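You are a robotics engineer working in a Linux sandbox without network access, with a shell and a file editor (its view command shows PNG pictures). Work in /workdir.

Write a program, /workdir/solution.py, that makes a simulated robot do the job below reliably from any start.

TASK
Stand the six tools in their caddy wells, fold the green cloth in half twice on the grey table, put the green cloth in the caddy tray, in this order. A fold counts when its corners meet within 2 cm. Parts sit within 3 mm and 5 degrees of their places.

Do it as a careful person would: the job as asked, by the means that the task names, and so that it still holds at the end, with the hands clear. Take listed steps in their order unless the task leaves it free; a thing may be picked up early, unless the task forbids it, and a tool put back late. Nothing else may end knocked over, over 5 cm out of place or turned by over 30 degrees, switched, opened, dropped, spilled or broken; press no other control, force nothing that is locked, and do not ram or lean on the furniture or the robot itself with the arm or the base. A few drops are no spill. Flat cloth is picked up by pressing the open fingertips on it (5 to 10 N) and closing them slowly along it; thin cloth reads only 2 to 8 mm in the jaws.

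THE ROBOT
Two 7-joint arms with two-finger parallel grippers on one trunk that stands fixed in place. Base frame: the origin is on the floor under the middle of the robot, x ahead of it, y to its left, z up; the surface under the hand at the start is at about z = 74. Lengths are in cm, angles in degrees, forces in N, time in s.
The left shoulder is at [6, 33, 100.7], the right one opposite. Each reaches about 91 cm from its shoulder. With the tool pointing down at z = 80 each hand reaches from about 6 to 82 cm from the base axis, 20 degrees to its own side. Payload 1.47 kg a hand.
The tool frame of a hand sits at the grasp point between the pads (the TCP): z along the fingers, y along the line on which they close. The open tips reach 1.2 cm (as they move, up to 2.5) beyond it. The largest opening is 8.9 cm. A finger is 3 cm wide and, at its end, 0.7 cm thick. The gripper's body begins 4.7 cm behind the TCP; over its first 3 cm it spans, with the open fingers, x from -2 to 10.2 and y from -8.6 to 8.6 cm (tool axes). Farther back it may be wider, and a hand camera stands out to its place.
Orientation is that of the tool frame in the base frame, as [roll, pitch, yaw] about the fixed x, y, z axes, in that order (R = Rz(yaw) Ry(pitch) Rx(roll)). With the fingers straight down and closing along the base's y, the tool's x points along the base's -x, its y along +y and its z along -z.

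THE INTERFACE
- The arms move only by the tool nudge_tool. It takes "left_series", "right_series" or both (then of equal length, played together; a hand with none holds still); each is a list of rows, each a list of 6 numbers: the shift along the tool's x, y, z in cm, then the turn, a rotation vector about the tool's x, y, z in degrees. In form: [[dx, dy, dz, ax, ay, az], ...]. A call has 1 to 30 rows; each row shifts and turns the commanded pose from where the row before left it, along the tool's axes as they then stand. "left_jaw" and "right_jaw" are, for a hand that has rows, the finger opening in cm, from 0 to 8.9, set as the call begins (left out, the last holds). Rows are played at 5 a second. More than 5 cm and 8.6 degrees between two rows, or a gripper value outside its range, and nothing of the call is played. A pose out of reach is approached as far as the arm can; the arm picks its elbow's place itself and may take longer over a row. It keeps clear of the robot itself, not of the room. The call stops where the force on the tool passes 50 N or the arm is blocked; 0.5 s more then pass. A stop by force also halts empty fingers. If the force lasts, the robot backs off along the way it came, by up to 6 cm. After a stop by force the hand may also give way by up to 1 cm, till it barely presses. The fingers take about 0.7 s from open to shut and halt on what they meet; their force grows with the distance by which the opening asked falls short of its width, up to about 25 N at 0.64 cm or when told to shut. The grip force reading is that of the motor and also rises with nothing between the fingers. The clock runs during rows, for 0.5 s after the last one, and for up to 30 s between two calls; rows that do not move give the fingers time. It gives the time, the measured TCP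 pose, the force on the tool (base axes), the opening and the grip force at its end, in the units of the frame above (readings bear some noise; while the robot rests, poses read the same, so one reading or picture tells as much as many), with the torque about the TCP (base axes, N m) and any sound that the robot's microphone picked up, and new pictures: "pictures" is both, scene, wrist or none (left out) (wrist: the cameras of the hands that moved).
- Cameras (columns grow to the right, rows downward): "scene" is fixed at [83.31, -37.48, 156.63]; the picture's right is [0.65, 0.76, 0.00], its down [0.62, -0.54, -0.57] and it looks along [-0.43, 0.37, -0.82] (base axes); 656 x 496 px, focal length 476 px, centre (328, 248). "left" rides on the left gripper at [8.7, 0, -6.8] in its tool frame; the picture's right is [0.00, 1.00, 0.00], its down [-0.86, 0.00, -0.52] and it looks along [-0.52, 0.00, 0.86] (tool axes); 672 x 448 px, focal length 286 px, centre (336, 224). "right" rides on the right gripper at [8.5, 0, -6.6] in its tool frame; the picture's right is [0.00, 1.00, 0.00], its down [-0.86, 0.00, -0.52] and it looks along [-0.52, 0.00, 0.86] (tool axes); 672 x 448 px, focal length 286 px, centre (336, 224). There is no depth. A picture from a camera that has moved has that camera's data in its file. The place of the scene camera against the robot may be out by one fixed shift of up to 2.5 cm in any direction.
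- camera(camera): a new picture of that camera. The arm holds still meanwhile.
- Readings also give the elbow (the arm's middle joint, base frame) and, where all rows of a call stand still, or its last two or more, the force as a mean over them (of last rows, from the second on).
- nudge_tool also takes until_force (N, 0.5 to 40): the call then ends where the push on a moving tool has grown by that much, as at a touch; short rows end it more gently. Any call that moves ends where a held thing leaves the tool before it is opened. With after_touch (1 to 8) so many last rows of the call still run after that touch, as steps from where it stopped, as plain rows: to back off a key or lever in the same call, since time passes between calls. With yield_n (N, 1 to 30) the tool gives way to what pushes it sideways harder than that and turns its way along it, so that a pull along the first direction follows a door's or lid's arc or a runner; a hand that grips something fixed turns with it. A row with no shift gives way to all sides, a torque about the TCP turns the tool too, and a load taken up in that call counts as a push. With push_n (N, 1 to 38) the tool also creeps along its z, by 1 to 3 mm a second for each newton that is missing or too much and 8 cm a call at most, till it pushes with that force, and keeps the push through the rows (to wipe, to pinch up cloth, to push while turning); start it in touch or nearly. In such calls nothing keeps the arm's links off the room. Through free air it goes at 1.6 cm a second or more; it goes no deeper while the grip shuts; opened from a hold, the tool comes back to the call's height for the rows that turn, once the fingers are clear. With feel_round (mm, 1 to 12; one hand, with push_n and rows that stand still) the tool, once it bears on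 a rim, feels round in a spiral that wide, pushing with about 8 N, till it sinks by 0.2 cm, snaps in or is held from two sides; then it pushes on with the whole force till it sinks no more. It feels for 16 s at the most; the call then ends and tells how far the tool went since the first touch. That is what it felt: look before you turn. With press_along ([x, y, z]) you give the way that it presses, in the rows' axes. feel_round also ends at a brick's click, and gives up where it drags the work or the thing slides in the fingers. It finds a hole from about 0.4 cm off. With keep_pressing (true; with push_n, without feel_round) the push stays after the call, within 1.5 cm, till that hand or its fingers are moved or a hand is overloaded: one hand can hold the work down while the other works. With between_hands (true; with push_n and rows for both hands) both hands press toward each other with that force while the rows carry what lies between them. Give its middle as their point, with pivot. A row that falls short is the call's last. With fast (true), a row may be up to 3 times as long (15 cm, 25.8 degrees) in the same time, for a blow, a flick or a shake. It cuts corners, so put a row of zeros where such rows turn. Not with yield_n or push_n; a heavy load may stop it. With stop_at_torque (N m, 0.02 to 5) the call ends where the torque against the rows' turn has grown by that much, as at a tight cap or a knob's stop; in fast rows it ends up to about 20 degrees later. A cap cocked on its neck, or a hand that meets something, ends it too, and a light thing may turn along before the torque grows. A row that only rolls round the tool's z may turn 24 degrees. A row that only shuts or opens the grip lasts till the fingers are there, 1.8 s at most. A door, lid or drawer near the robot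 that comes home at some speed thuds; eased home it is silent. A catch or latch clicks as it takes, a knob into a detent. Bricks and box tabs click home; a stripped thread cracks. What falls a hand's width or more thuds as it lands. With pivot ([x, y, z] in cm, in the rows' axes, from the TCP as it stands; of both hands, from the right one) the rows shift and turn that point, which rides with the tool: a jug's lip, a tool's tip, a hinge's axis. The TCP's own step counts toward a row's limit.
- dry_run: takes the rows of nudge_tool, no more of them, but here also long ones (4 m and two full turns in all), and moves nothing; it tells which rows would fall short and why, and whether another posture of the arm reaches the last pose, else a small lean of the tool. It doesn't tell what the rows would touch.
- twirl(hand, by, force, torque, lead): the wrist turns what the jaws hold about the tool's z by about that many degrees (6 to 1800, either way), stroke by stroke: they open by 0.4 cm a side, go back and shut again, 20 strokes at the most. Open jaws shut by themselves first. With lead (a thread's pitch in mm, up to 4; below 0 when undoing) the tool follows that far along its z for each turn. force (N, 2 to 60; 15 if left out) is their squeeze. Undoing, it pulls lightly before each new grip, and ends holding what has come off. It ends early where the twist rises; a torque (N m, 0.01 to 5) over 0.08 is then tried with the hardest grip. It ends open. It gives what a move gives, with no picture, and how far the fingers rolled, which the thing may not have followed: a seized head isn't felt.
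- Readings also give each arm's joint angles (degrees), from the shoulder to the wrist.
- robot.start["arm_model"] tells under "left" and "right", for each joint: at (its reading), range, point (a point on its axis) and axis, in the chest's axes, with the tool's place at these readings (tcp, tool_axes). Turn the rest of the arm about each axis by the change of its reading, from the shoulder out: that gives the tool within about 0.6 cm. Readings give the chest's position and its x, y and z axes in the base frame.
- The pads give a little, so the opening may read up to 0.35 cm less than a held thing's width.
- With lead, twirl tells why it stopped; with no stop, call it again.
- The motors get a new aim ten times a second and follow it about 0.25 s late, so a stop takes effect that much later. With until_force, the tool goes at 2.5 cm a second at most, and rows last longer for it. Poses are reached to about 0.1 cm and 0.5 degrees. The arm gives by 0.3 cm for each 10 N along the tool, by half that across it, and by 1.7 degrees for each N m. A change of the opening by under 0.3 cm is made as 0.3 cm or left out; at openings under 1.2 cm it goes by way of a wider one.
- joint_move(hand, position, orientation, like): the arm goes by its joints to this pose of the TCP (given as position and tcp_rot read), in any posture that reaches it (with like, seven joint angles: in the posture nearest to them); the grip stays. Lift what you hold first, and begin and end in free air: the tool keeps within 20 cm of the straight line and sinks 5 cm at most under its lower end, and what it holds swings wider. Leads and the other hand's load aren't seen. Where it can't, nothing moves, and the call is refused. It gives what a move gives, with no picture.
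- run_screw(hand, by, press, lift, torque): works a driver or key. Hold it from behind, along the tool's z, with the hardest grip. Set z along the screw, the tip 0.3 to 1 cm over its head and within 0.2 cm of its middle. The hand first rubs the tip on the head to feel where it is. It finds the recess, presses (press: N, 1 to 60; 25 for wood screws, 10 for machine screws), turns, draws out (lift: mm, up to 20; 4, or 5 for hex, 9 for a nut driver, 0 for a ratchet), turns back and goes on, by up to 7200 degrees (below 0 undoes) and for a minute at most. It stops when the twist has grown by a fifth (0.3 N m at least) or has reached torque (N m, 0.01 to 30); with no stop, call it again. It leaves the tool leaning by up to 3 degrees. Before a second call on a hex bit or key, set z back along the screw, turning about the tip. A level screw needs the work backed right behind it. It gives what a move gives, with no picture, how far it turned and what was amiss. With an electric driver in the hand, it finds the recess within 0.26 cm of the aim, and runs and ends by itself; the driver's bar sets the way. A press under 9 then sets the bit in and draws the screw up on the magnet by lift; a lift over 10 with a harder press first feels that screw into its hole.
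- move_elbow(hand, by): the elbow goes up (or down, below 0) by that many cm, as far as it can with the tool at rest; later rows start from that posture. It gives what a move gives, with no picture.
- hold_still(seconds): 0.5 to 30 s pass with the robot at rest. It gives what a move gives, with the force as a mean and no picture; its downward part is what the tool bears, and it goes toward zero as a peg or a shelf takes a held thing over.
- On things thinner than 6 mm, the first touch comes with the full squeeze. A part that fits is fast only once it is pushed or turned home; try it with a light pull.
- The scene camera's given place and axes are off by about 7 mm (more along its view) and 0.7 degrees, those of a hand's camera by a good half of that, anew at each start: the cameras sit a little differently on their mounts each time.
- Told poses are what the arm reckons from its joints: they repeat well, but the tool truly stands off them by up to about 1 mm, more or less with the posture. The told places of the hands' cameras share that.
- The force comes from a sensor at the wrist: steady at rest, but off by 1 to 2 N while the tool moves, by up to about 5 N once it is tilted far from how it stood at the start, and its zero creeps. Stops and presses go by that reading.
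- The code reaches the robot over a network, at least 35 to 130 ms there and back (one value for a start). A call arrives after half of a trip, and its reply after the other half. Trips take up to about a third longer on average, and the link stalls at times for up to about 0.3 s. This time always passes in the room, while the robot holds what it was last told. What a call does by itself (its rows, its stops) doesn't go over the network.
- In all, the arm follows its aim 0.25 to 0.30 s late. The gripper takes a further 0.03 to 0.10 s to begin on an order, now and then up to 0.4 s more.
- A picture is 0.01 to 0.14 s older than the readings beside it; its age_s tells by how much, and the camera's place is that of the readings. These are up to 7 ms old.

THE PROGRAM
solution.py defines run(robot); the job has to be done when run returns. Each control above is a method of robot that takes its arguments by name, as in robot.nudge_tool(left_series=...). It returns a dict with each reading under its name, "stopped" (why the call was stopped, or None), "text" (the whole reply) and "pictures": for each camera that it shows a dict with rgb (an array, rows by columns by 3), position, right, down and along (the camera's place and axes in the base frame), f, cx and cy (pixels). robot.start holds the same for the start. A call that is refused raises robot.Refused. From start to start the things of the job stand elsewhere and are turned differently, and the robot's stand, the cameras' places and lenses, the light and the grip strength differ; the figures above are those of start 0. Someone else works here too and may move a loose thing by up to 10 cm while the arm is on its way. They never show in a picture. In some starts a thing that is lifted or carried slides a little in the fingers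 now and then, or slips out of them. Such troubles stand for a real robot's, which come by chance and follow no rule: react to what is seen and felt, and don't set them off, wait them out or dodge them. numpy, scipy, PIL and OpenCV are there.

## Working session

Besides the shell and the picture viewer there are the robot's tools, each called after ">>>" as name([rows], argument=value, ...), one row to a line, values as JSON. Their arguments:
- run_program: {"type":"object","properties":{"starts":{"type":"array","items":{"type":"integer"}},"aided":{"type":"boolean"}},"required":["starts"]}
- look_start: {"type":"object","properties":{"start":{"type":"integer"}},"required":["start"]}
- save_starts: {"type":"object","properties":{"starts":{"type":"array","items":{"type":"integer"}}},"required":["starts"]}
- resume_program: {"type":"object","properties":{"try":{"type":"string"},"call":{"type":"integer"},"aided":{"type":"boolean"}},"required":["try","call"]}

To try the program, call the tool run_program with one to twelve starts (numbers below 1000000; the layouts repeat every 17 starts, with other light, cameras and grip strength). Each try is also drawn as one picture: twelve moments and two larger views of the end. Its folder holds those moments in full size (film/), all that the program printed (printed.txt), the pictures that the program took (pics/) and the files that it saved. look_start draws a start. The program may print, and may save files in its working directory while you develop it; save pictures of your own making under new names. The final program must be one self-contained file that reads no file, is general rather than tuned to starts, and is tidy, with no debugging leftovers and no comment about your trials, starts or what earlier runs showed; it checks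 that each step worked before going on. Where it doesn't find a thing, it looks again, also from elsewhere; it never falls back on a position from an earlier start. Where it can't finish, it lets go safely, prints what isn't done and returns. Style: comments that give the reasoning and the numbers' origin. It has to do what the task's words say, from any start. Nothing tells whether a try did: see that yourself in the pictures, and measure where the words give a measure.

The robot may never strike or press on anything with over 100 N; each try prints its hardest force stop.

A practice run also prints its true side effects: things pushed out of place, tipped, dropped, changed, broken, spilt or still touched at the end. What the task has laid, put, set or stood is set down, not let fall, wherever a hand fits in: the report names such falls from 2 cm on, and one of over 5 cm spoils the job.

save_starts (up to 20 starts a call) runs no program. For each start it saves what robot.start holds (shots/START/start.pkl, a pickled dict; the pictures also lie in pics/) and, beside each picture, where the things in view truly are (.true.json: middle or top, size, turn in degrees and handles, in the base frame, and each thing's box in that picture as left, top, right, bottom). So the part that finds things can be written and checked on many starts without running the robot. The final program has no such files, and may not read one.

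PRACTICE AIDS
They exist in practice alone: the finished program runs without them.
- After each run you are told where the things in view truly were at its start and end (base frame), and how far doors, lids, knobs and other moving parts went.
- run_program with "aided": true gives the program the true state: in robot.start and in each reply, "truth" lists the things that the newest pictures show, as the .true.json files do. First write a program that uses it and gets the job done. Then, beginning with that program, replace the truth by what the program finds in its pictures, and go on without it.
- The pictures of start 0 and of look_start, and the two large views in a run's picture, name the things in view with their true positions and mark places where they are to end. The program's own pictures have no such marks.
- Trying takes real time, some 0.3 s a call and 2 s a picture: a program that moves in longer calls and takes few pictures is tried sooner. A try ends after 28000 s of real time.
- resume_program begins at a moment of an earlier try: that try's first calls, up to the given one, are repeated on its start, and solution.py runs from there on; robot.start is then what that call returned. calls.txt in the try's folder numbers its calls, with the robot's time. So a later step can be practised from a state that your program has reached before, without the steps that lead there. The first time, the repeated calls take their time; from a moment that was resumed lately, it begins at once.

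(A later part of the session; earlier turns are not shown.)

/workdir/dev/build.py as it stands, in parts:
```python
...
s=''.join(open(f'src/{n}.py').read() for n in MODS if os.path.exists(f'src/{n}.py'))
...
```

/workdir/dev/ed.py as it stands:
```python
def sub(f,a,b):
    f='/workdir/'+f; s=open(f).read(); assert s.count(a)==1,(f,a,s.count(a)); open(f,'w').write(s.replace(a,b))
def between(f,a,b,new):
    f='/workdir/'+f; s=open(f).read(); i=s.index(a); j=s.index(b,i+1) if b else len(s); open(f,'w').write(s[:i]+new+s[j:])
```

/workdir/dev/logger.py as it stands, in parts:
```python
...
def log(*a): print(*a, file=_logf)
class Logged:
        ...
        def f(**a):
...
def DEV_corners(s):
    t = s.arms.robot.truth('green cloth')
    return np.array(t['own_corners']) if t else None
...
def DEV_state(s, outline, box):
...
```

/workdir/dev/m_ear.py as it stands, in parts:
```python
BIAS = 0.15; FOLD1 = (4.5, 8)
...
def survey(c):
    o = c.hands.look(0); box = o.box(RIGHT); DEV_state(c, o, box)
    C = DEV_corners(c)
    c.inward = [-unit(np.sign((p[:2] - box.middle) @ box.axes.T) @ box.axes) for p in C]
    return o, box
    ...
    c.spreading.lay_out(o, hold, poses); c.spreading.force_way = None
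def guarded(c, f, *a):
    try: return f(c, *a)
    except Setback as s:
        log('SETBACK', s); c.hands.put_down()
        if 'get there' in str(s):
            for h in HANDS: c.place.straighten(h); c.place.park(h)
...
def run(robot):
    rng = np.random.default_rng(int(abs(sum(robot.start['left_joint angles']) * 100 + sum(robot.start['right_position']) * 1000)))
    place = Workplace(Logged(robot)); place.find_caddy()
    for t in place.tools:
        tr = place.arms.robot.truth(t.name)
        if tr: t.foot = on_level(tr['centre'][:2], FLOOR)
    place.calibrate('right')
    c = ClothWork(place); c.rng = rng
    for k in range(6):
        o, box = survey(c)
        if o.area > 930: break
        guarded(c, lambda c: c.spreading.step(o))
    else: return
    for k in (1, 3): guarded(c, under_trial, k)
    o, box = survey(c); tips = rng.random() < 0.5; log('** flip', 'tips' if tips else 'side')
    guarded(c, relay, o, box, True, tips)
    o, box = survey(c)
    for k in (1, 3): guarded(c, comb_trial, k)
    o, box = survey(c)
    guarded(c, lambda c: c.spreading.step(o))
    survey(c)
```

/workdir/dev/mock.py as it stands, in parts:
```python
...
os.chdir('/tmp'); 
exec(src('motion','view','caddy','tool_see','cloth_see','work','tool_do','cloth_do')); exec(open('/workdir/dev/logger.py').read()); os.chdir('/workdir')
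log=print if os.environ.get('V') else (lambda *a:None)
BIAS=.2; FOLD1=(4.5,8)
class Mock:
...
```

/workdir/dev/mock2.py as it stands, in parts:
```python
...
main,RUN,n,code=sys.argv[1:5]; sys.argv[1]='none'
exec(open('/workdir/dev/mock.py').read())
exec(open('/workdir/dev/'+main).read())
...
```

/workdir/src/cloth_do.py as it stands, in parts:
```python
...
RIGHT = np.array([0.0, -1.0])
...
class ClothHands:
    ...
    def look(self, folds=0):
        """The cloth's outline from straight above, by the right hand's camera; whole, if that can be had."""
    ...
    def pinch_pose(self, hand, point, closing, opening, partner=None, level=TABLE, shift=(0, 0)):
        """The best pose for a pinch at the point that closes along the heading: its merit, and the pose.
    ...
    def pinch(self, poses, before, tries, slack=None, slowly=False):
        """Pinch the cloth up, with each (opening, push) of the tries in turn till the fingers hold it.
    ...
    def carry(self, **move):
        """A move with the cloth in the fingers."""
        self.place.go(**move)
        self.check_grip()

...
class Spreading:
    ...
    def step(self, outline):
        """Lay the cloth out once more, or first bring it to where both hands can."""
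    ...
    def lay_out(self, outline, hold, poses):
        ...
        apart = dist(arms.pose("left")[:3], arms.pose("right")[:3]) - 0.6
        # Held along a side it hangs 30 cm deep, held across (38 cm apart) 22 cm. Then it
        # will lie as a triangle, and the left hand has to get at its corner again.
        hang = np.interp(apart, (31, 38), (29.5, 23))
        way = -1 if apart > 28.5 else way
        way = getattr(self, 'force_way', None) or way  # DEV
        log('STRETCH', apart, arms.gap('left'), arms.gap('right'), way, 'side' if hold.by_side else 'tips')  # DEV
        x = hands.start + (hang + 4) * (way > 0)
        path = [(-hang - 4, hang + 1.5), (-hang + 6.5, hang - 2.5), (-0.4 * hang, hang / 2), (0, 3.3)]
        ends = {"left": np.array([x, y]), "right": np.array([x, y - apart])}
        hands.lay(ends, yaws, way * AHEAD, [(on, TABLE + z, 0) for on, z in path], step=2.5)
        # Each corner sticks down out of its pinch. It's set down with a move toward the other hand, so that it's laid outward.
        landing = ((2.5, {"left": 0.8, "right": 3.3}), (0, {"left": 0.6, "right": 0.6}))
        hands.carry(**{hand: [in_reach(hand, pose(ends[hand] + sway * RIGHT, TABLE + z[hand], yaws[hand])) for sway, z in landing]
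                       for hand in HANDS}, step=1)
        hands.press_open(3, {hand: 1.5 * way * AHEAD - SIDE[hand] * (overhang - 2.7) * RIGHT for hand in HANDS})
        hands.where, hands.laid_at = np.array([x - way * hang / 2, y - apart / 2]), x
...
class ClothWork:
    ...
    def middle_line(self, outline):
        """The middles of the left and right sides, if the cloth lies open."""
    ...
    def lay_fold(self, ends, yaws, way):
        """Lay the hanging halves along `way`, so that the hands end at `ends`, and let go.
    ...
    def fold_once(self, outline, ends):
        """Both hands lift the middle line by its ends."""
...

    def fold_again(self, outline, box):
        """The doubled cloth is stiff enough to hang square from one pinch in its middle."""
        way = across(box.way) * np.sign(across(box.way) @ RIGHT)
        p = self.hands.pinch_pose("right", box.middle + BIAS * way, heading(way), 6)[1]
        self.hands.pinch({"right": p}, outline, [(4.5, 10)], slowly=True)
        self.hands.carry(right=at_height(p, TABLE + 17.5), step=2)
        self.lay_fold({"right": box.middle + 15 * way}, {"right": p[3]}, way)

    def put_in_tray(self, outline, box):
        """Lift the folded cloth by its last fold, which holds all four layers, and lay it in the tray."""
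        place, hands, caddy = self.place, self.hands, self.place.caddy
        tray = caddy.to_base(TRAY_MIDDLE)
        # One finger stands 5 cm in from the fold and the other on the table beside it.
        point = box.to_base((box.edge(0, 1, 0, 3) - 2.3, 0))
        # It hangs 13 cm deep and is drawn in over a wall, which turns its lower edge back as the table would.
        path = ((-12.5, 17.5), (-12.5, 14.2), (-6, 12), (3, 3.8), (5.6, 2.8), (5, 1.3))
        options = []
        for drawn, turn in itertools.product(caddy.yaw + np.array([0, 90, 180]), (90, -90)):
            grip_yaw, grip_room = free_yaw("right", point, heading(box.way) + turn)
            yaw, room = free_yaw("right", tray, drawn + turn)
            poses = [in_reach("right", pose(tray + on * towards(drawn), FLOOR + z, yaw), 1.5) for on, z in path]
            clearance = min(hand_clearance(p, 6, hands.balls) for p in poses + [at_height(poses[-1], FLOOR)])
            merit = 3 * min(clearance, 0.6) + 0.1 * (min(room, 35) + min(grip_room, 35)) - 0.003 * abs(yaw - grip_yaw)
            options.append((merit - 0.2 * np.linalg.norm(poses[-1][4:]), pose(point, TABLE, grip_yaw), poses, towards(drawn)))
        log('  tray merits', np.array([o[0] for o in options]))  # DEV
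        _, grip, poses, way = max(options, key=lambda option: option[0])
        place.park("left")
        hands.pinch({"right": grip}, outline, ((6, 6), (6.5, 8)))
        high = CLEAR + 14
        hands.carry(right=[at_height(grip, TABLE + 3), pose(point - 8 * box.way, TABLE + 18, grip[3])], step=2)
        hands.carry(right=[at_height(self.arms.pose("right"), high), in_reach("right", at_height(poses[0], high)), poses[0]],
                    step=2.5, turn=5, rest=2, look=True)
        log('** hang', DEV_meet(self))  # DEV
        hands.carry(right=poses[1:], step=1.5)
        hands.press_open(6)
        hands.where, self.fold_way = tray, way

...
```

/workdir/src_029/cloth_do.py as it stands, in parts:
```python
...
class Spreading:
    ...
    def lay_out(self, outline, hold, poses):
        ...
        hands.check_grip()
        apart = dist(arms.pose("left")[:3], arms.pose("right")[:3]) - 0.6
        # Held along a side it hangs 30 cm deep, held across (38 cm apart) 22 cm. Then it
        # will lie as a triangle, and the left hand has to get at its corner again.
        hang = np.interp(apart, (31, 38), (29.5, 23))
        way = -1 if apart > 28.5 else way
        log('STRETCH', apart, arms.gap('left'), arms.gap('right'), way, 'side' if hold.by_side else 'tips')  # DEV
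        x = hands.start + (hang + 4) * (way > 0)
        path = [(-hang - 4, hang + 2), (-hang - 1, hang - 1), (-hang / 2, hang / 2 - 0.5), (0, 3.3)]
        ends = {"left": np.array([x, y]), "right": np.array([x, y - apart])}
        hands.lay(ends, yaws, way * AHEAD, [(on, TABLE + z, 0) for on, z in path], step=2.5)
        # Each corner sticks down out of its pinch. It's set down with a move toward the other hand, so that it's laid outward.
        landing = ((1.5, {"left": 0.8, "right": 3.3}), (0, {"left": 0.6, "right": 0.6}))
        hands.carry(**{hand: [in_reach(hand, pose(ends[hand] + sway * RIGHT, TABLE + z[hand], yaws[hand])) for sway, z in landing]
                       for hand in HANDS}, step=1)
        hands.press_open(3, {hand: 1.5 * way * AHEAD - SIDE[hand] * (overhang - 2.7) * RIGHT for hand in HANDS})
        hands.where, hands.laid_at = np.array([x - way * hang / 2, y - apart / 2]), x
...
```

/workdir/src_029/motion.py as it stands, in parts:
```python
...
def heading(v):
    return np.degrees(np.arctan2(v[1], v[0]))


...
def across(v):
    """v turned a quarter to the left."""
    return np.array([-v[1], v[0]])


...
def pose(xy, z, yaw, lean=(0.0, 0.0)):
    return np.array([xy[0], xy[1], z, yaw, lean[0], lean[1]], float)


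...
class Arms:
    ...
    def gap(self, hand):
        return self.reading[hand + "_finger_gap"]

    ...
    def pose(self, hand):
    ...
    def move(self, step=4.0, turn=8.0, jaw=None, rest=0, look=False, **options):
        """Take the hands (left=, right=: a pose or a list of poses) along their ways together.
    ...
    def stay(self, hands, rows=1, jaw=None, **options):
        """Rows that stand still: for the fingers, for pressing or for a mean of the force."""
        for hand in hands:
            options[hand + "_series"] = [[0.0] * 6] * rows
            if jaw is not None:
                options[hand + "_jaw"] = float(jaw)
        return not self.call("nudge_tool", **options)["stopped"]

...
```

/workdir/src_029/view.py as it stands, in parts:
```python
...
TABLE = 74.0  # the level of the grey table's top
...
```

View /workdir/viz/a.png

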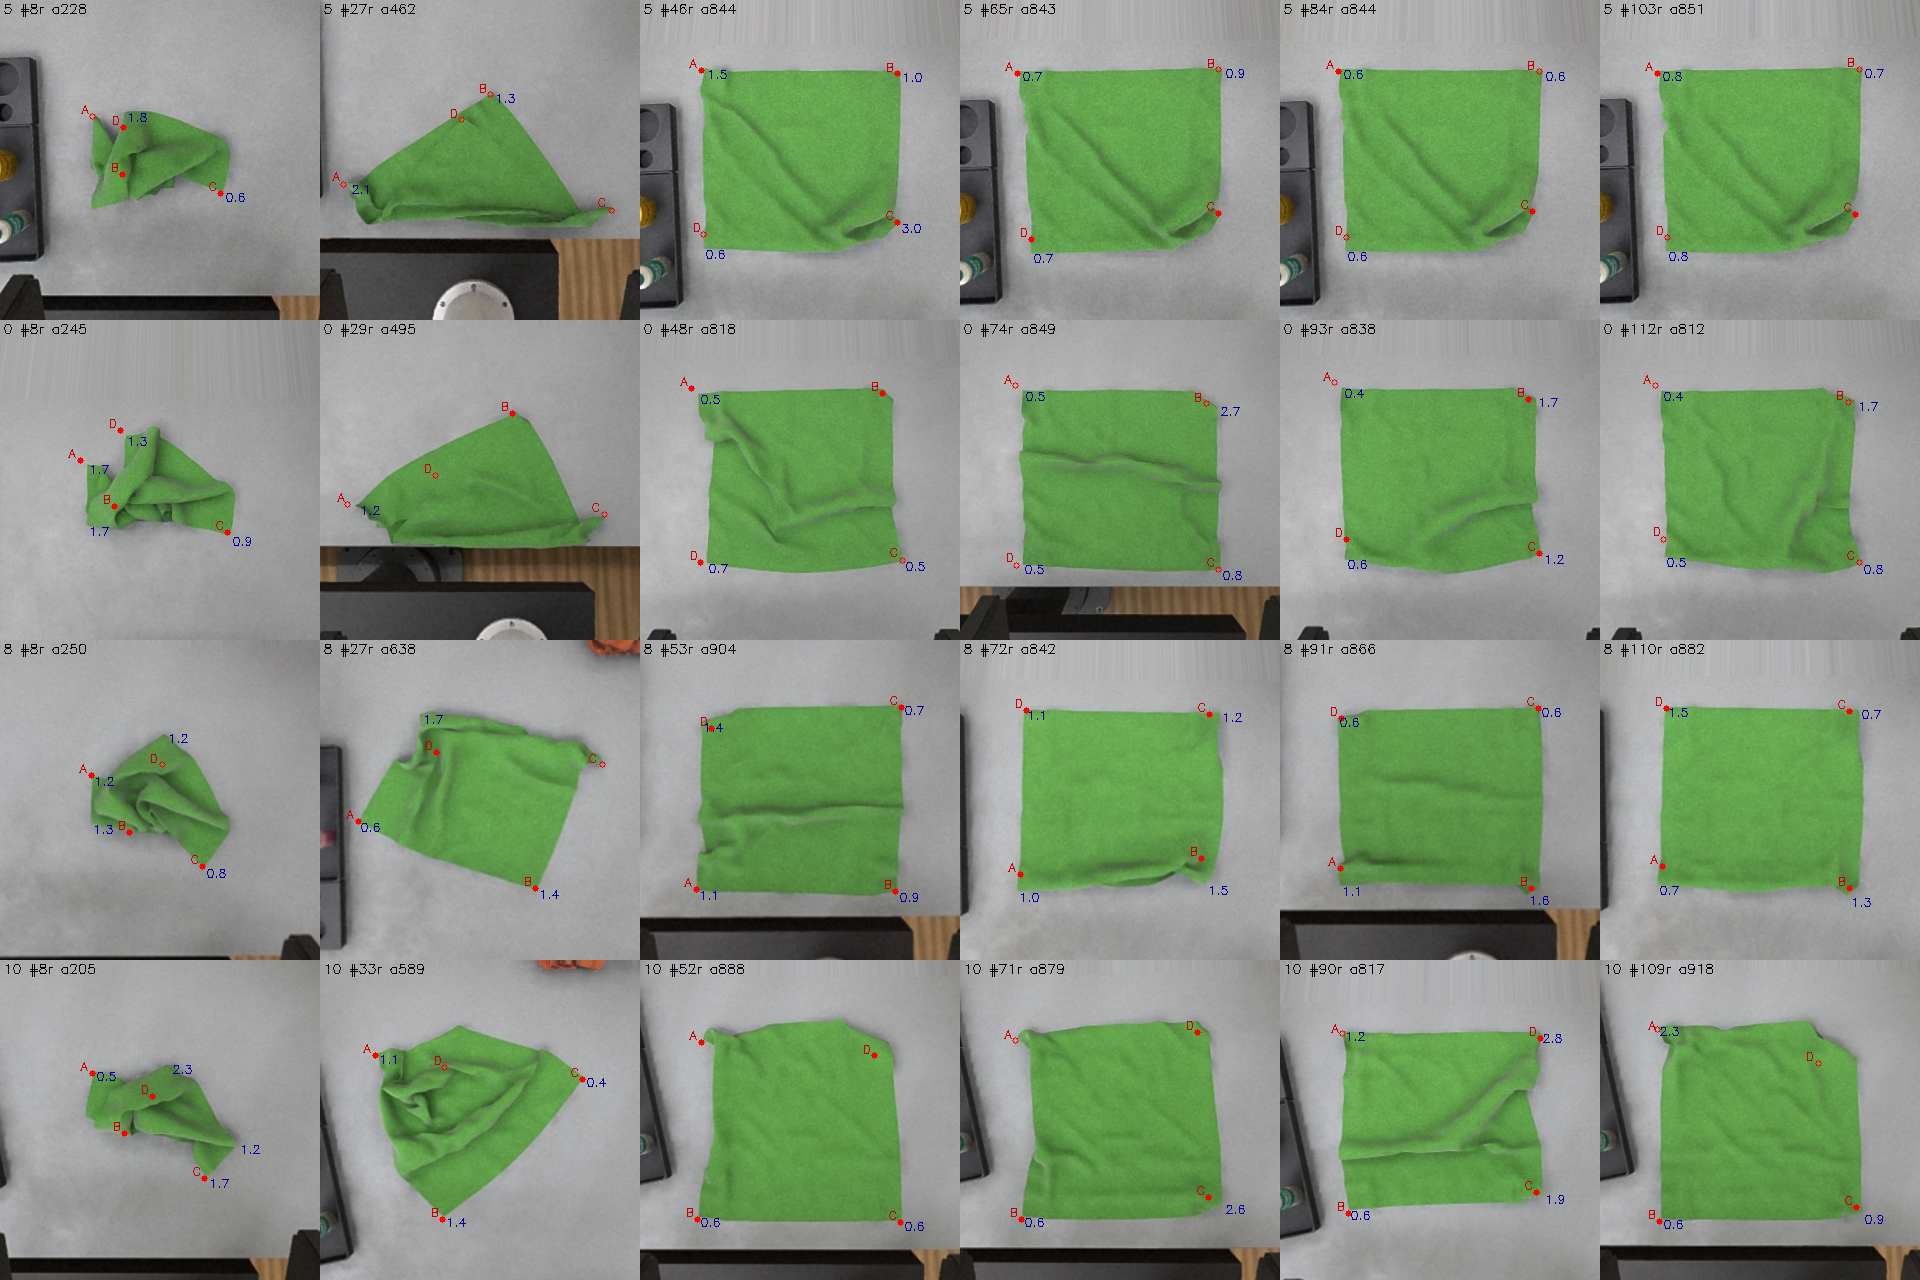

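View /workdir/runs/032_start6/film.png

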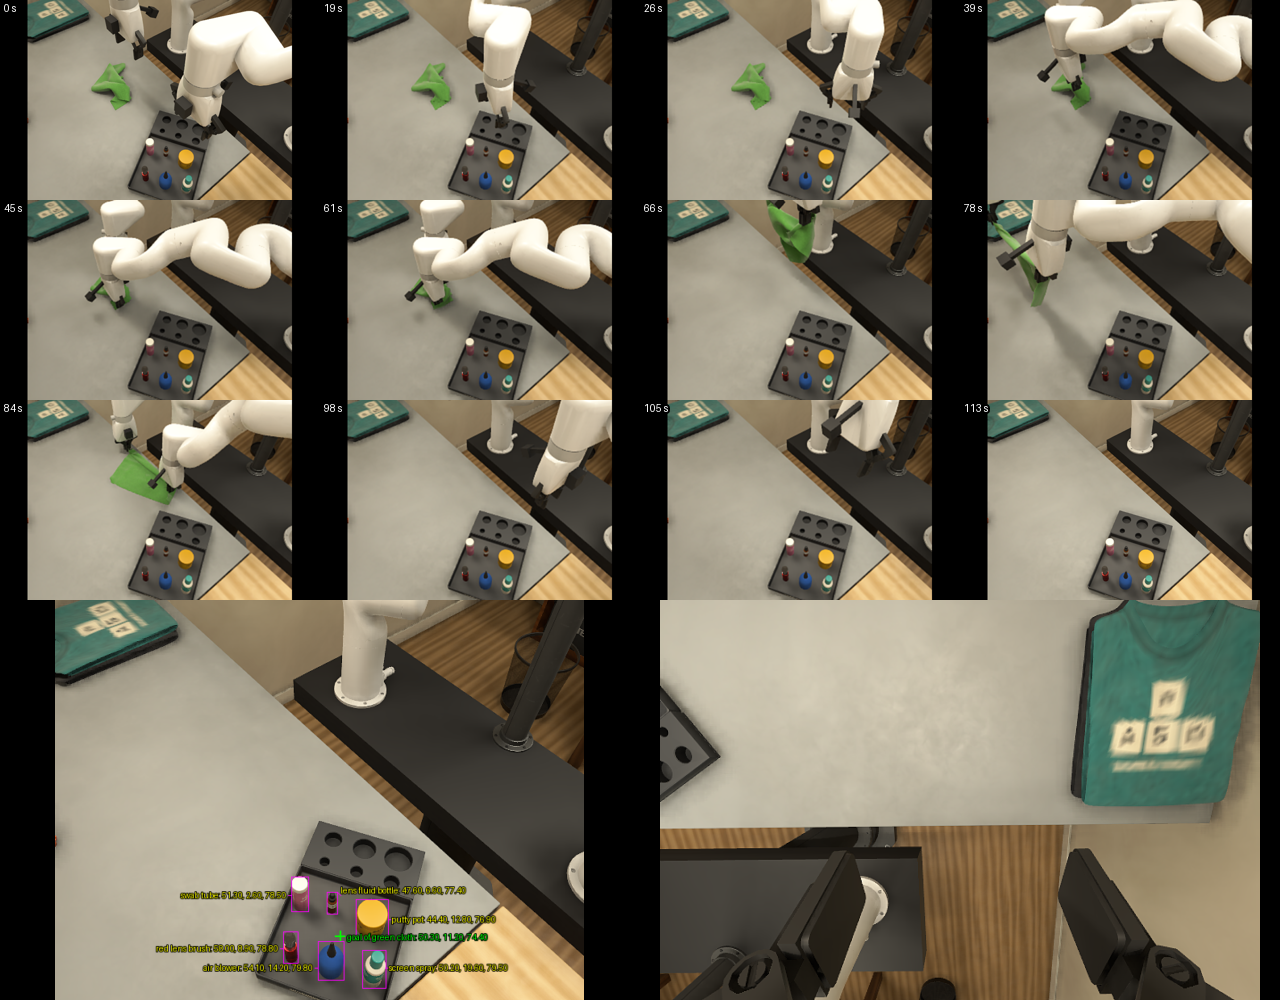

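```bash
cd /workdir && cat > /tmp/e.py <<'E'
import sys; sys.path.insert(0,'/workdir/dev')
from ed import *
sub('src/cloth_do.py','''        path = [(-hang - 4, hang + 1.5), (-hang + 6.5, hang - 2.5), (-0.4 * hang, hang / 2), (0, 3.3)]''',
'''        path = [(-hang - 4, hang + 2), (-hang - 1, hang - 1), (-hang / 2, hang / 2 - 0.5), (0, 3.3)]''')
between('src/cloth_do.py','    def fold_again(self','    def put_in_tray','''    def fold_again(self, outline, box):
        """The doubled cloth is stiff enough to hang square from one pinch in its middle.

        There the fingers would often slide the upper layer alone. At the fold they get both,
        so a pinch there first raises a ridge across the cloth, and then the ridge is taken.
        """
        hands, arms = self.hands, self.arms
        way = across(box.way) * np.sign(across(box.way) @ RIGHT)
        middle = box.middle + BIAS * way
        at_fold = middle + (box.length / 2 - 1.2) * box.way
        p = hands.pinch_pose("right", at_fold, heading(way), RIDGE)[1]
        DEV_catch(self, box, None)  # DEV
        hands.pinch({"right": p}, outline, [(RIDGE, 6)], slowly=True)
        DEV_catch(self, box, 'ridge')  # DEV
        arms.stay(["right"], jaw=4.5)
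        # The ridge sinks toward the open edge, and the hand leans to stand square to it.
        arms.move(right=[pose(middle, TABLE + z, p[3], LEAN * box.way) for z in (1.5, HOVER)], step=1.5, look=True)
        arms.stay(["right"], 1, jaw=0)
        log('  GRIP', RIDGE, LEAN, arms.gap('right'))  # DEV
        hands.carry(right=pose(middle, TABLE + 3, p[3], LEAN * box.way), step=1)
        DEV_catch(self, box, 'squeeze')  # DEV
        hands.carry(right=pose(middle, TABLE + 17.5, p[3]), step=2)
        self.lay_fold({"right": box.middle + 15 * way}, {"right": p[3]}, way)

''')
E
python3 /tmp/e.py
cat >> dev/logger.py <<'E'
def DEV_catch(s, box, label):
    if label: s.arms.stay(['right'], 1, pictures='wrist')
    C = DEV_corners(s)
    if C is None: return
    if not label: s.C0 = C; return
    way = across(box.way); C0 = s.C0
    sg = np.sign((C0[:, :2] - box.middle) @ way); inward = -sg * ((C - C0)[:, :2] @ way)
    top = np.array([C0[k, 2] >= C0[sg == sg[k], 2].max() for k in range(4)])
    log('** catch', label, 'gap', s.arms.gap('right'), 'top %.1f bottom %.1f' % (inward[top].sum(), inward[~top].sum()), s.arms.robot.n)
E
python3 - <<'E'
import sys; sys.path.insert(0,'/workdir/dev')
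from ed import *
between('dev/m_ear.py','    for k in range(6):','','''    global RIDGE, LEAN, HOVER
    RIDGE = rng.choice([5, 6.5]); LEAN = rng.choice([0, 8]); HOVER = 0.4 + 0.02 * LEAN
    for k in range(6):
        o, box = survey(c)
        if o.area > 930 or k == 5: break
        guarded(c, lambda c: c.spreading.step(o))
    for k in (1, 3): guarded(c, under_trial, k)
    o, box = survey(c); tips = rng.random() < 0.5; log('** flip', 'tips' if tips else 'side')
    guarded(c, relay, o, box, True, tips)
    o, box = survey(c)
    for k in (1, 3): guarded(c, comb_trial, k)
    o, box = survey(c)
    guarded(c, lambda c: c.spreading.step(o))
    c.allowed = 3
    for k in range(3):
        o, box = survey(c)
        if (ends := c.middle_line(o)) is not None: guarded(c, lambda c: c.fold_once(o, ends))
        else: guarded(c, lambda c: c.spreading.step(o))
        if c.folds: break
    else: return
    o = c.hands.look(1); box = o.box(c.fold_way); DEV_state(c, o, box); log('** variant', RIDGE, LEAN); guarded(c, lambda c: c.fold_again(o, box))
    o = c.hands.look(2); DEV_state(c, o, o.box(c.fold_way))
''')
sub('dev/m_ear.py','def guarded(c, f, *a):\n    try: return f(c, *a)\n','def guarded(c, f, *a):\n    try: return f(c, *a)\n    except (ValueError, TypeError, IndexError) as e: log("SETBACK code", repr(e))\n')
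sub('dev/mock.py','BIAS=.2;','RIDGE=6.5; LEAN=8; HOVER=.5; BIAS=.2;')
E
python3 dev/mock.py '029_start[47]'; python3 dev/build.py dev/m_ear.py; diff src/cloth_do.py src_029/cloth_do.py | head -30
```

```text
029_start4 85 sp 35s; 029_start4 103 sp 12s; 029_start4 110 sp 13s; 029_start4 117 sp 36s; 029_start4 136 f1 28s; 029_start4 155 f1 28s; 029_start4 176 f2 36s; 029_start4 196 tray 31s; 029_start4 197 sp 15s; 029_start4 204 sp 35s; 029_start4 222 sp 16s; 
029_start7 88 sp 35s; 029_start7 107 sp 36s; 029_start7 126 f1 27s; 029_start7 145 sp 36s; 029_start7 164 f1 27s; 029_start7 185 f2 36s; 029_start7 205 tray 31s; 029_start7 221 tray 29s; 029_start7 222 sp 35s; 029_start7 224 sp 35s; 029_start7 226 sp 35s; 
1946 lines
386d385
<         way = getattr(self, 'force_way', None) or way  # DEV
393c392
<         landing = ((2.5, {"left": 0.8, "right": 3.3}), (0, {"left": 0.6, "right": 0.6}))
---
>         landing = ((1.5, {"left": 0.8, "right": 3.3}), (0, {"left": 0.6, "right": 0.6}))
493c492
<         x, y = max(hands.start + 6, 35), hands.line - 3
---
>         x, y = hands.start + 6, hands.line - 3
499,504c498
<         """The doubled cloth is stiff enough to hang square from one pinch in its middle.
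< 
<         There the fingers would often slide the upper layer alone. At the fold they get both,
<         so a pinch there first raises a ridge across the cloth, and then the ridge is taken.
<         """
<         hands, arms = self.hands, self.arms
---
>         """The doubled cloth is stiff enough to hang square from one pinch in its middle."""
506,519c500,502
<         middle = box.middle + BIAS * way
<         at_fold = middle + (box.length / 2 - 1.2) * box.way
<         p = hands.pinch_pose("right", at_fold, heading(way), RIDGE)[1]
<         DEV_catch(self, box, None)  # DEV
<         hands.pinch({"right": p}, outline, [(RIDGE, 6)], slowly=True)
<         DEV_catch(self, box, 'ridge')  # DEV
<         arms.stay(["right"], jaw=4.5)
<         # The ridge sinks toward the open edge, and the hand leans to stand square to it.
<         arms.move(right=[pose(middle, TABLE + z, p[3], LEAN * box.way) for z in (1.5, HOVER)], step=1.5, look=True)
<         arms.stay(["right"], 1, jaw=0)
```

```bash
cd /workdir && python3 - <<'E'
import sys; sys.path.insert(0,'/workdir/dev')
from ed import *
sub('src/cloth_do.py','landing = ((2.5, {','landing = ((SWAY, {')
sub('dev/m_ear.py','    global RIDGE, LEAN, HOVER\n','    global RIDGE, LEAN, HOVER, SWAY\n    SWAY = rng.choice([1.5, 2.5]); log("LAND", SWAY)\n')
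sub('dev/mock.py','RIDGE=6.5;','SWAY=2; RIDGE=6.5;')
E
python3 dev/mock.py '029_start[7]'; python3 dev/build.py dev/m_ear.py; tail -32 solution.py
```

```text
029_start7 88 sp 35s; 029_start7 107 sp 36s; 029_start7 126 f1 27s; 029_start7 145 sp 36s; 029_start7 164 f1 27s; 029_start7 185 f2 36s; 029_start7 205 tray 31s; 029_start7 221 tray 29s; 029_start7 222 sp 35s; 029_start7 224 sp 35s; 029_start7 226 sp 35s; 
1947 lines
        T, edge, depth, width = see(c, k, 'comb%.2f' % h)
def run(robot):
    rng = np.random.default_rng(int(abs(sum(robot.start['left_joint angles']) * 100 + sum(robot.start['right_position']) * 1000)))
    place = Workplace(Logged(robot)); place.find_caddy()
    for t in place.tools:
        tr = place.arms.robot.truth(t.name)
        if tr: t.foot = on_level(tr['centre'][:2], FLOOR)
    place.calibrate('right')
    c = ClothWork(place); c.rng = rng
    global RIDGE, LEAN, HOVER, SWAY
    SWAY = rng.choice([1.5, 2.5]); log("LAND", SWAY)
    RIDGE = rng.choice([5, 6.5]); LEAN = rng.choice([0, 8]); HOVER = 0.4 + 0.02 * LEAN
    for k in range(6):
        o, box = survey(c)
        if o.area > 930 or k == 5: break
        guarded(c, lambda c: c.spreading.step(o))
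    for k in (1, 3): guarded(c, under_trial, k)
    o, box = survey(c); tips = rng.random() < 0.5; log('** flip', 'tips' if tips else 'side')
    guarded(c, relay, o, box, True, tips)
    o, box = survey(c)
    for k in (1, 3): guarded(c, comb_trial, k)
    o, box = survey(c)
    guarded(c, lambda c: c.spreading.step(o))
    c.allowed = 3
    for k in range(3):
        o, box = survey(c)
        if (ends := c.middle_line(o)) is not None: guarded(c, lambda c: c.fold_once(o, ends))
        else: guarded(c, lambda c: c.spreading.step(o))
        if c.folds: break
    else: return
    o = c.hands.look(1); box = o.box(c.fold_way); DEV_state(c, o, box); log('** variant', RIDGE, LEAN); guarded(c, lambda c: c.fold_again(o, box))
    o = c.hands.look(2); DEV_state(c, o, o.box(c.fold_way))
```

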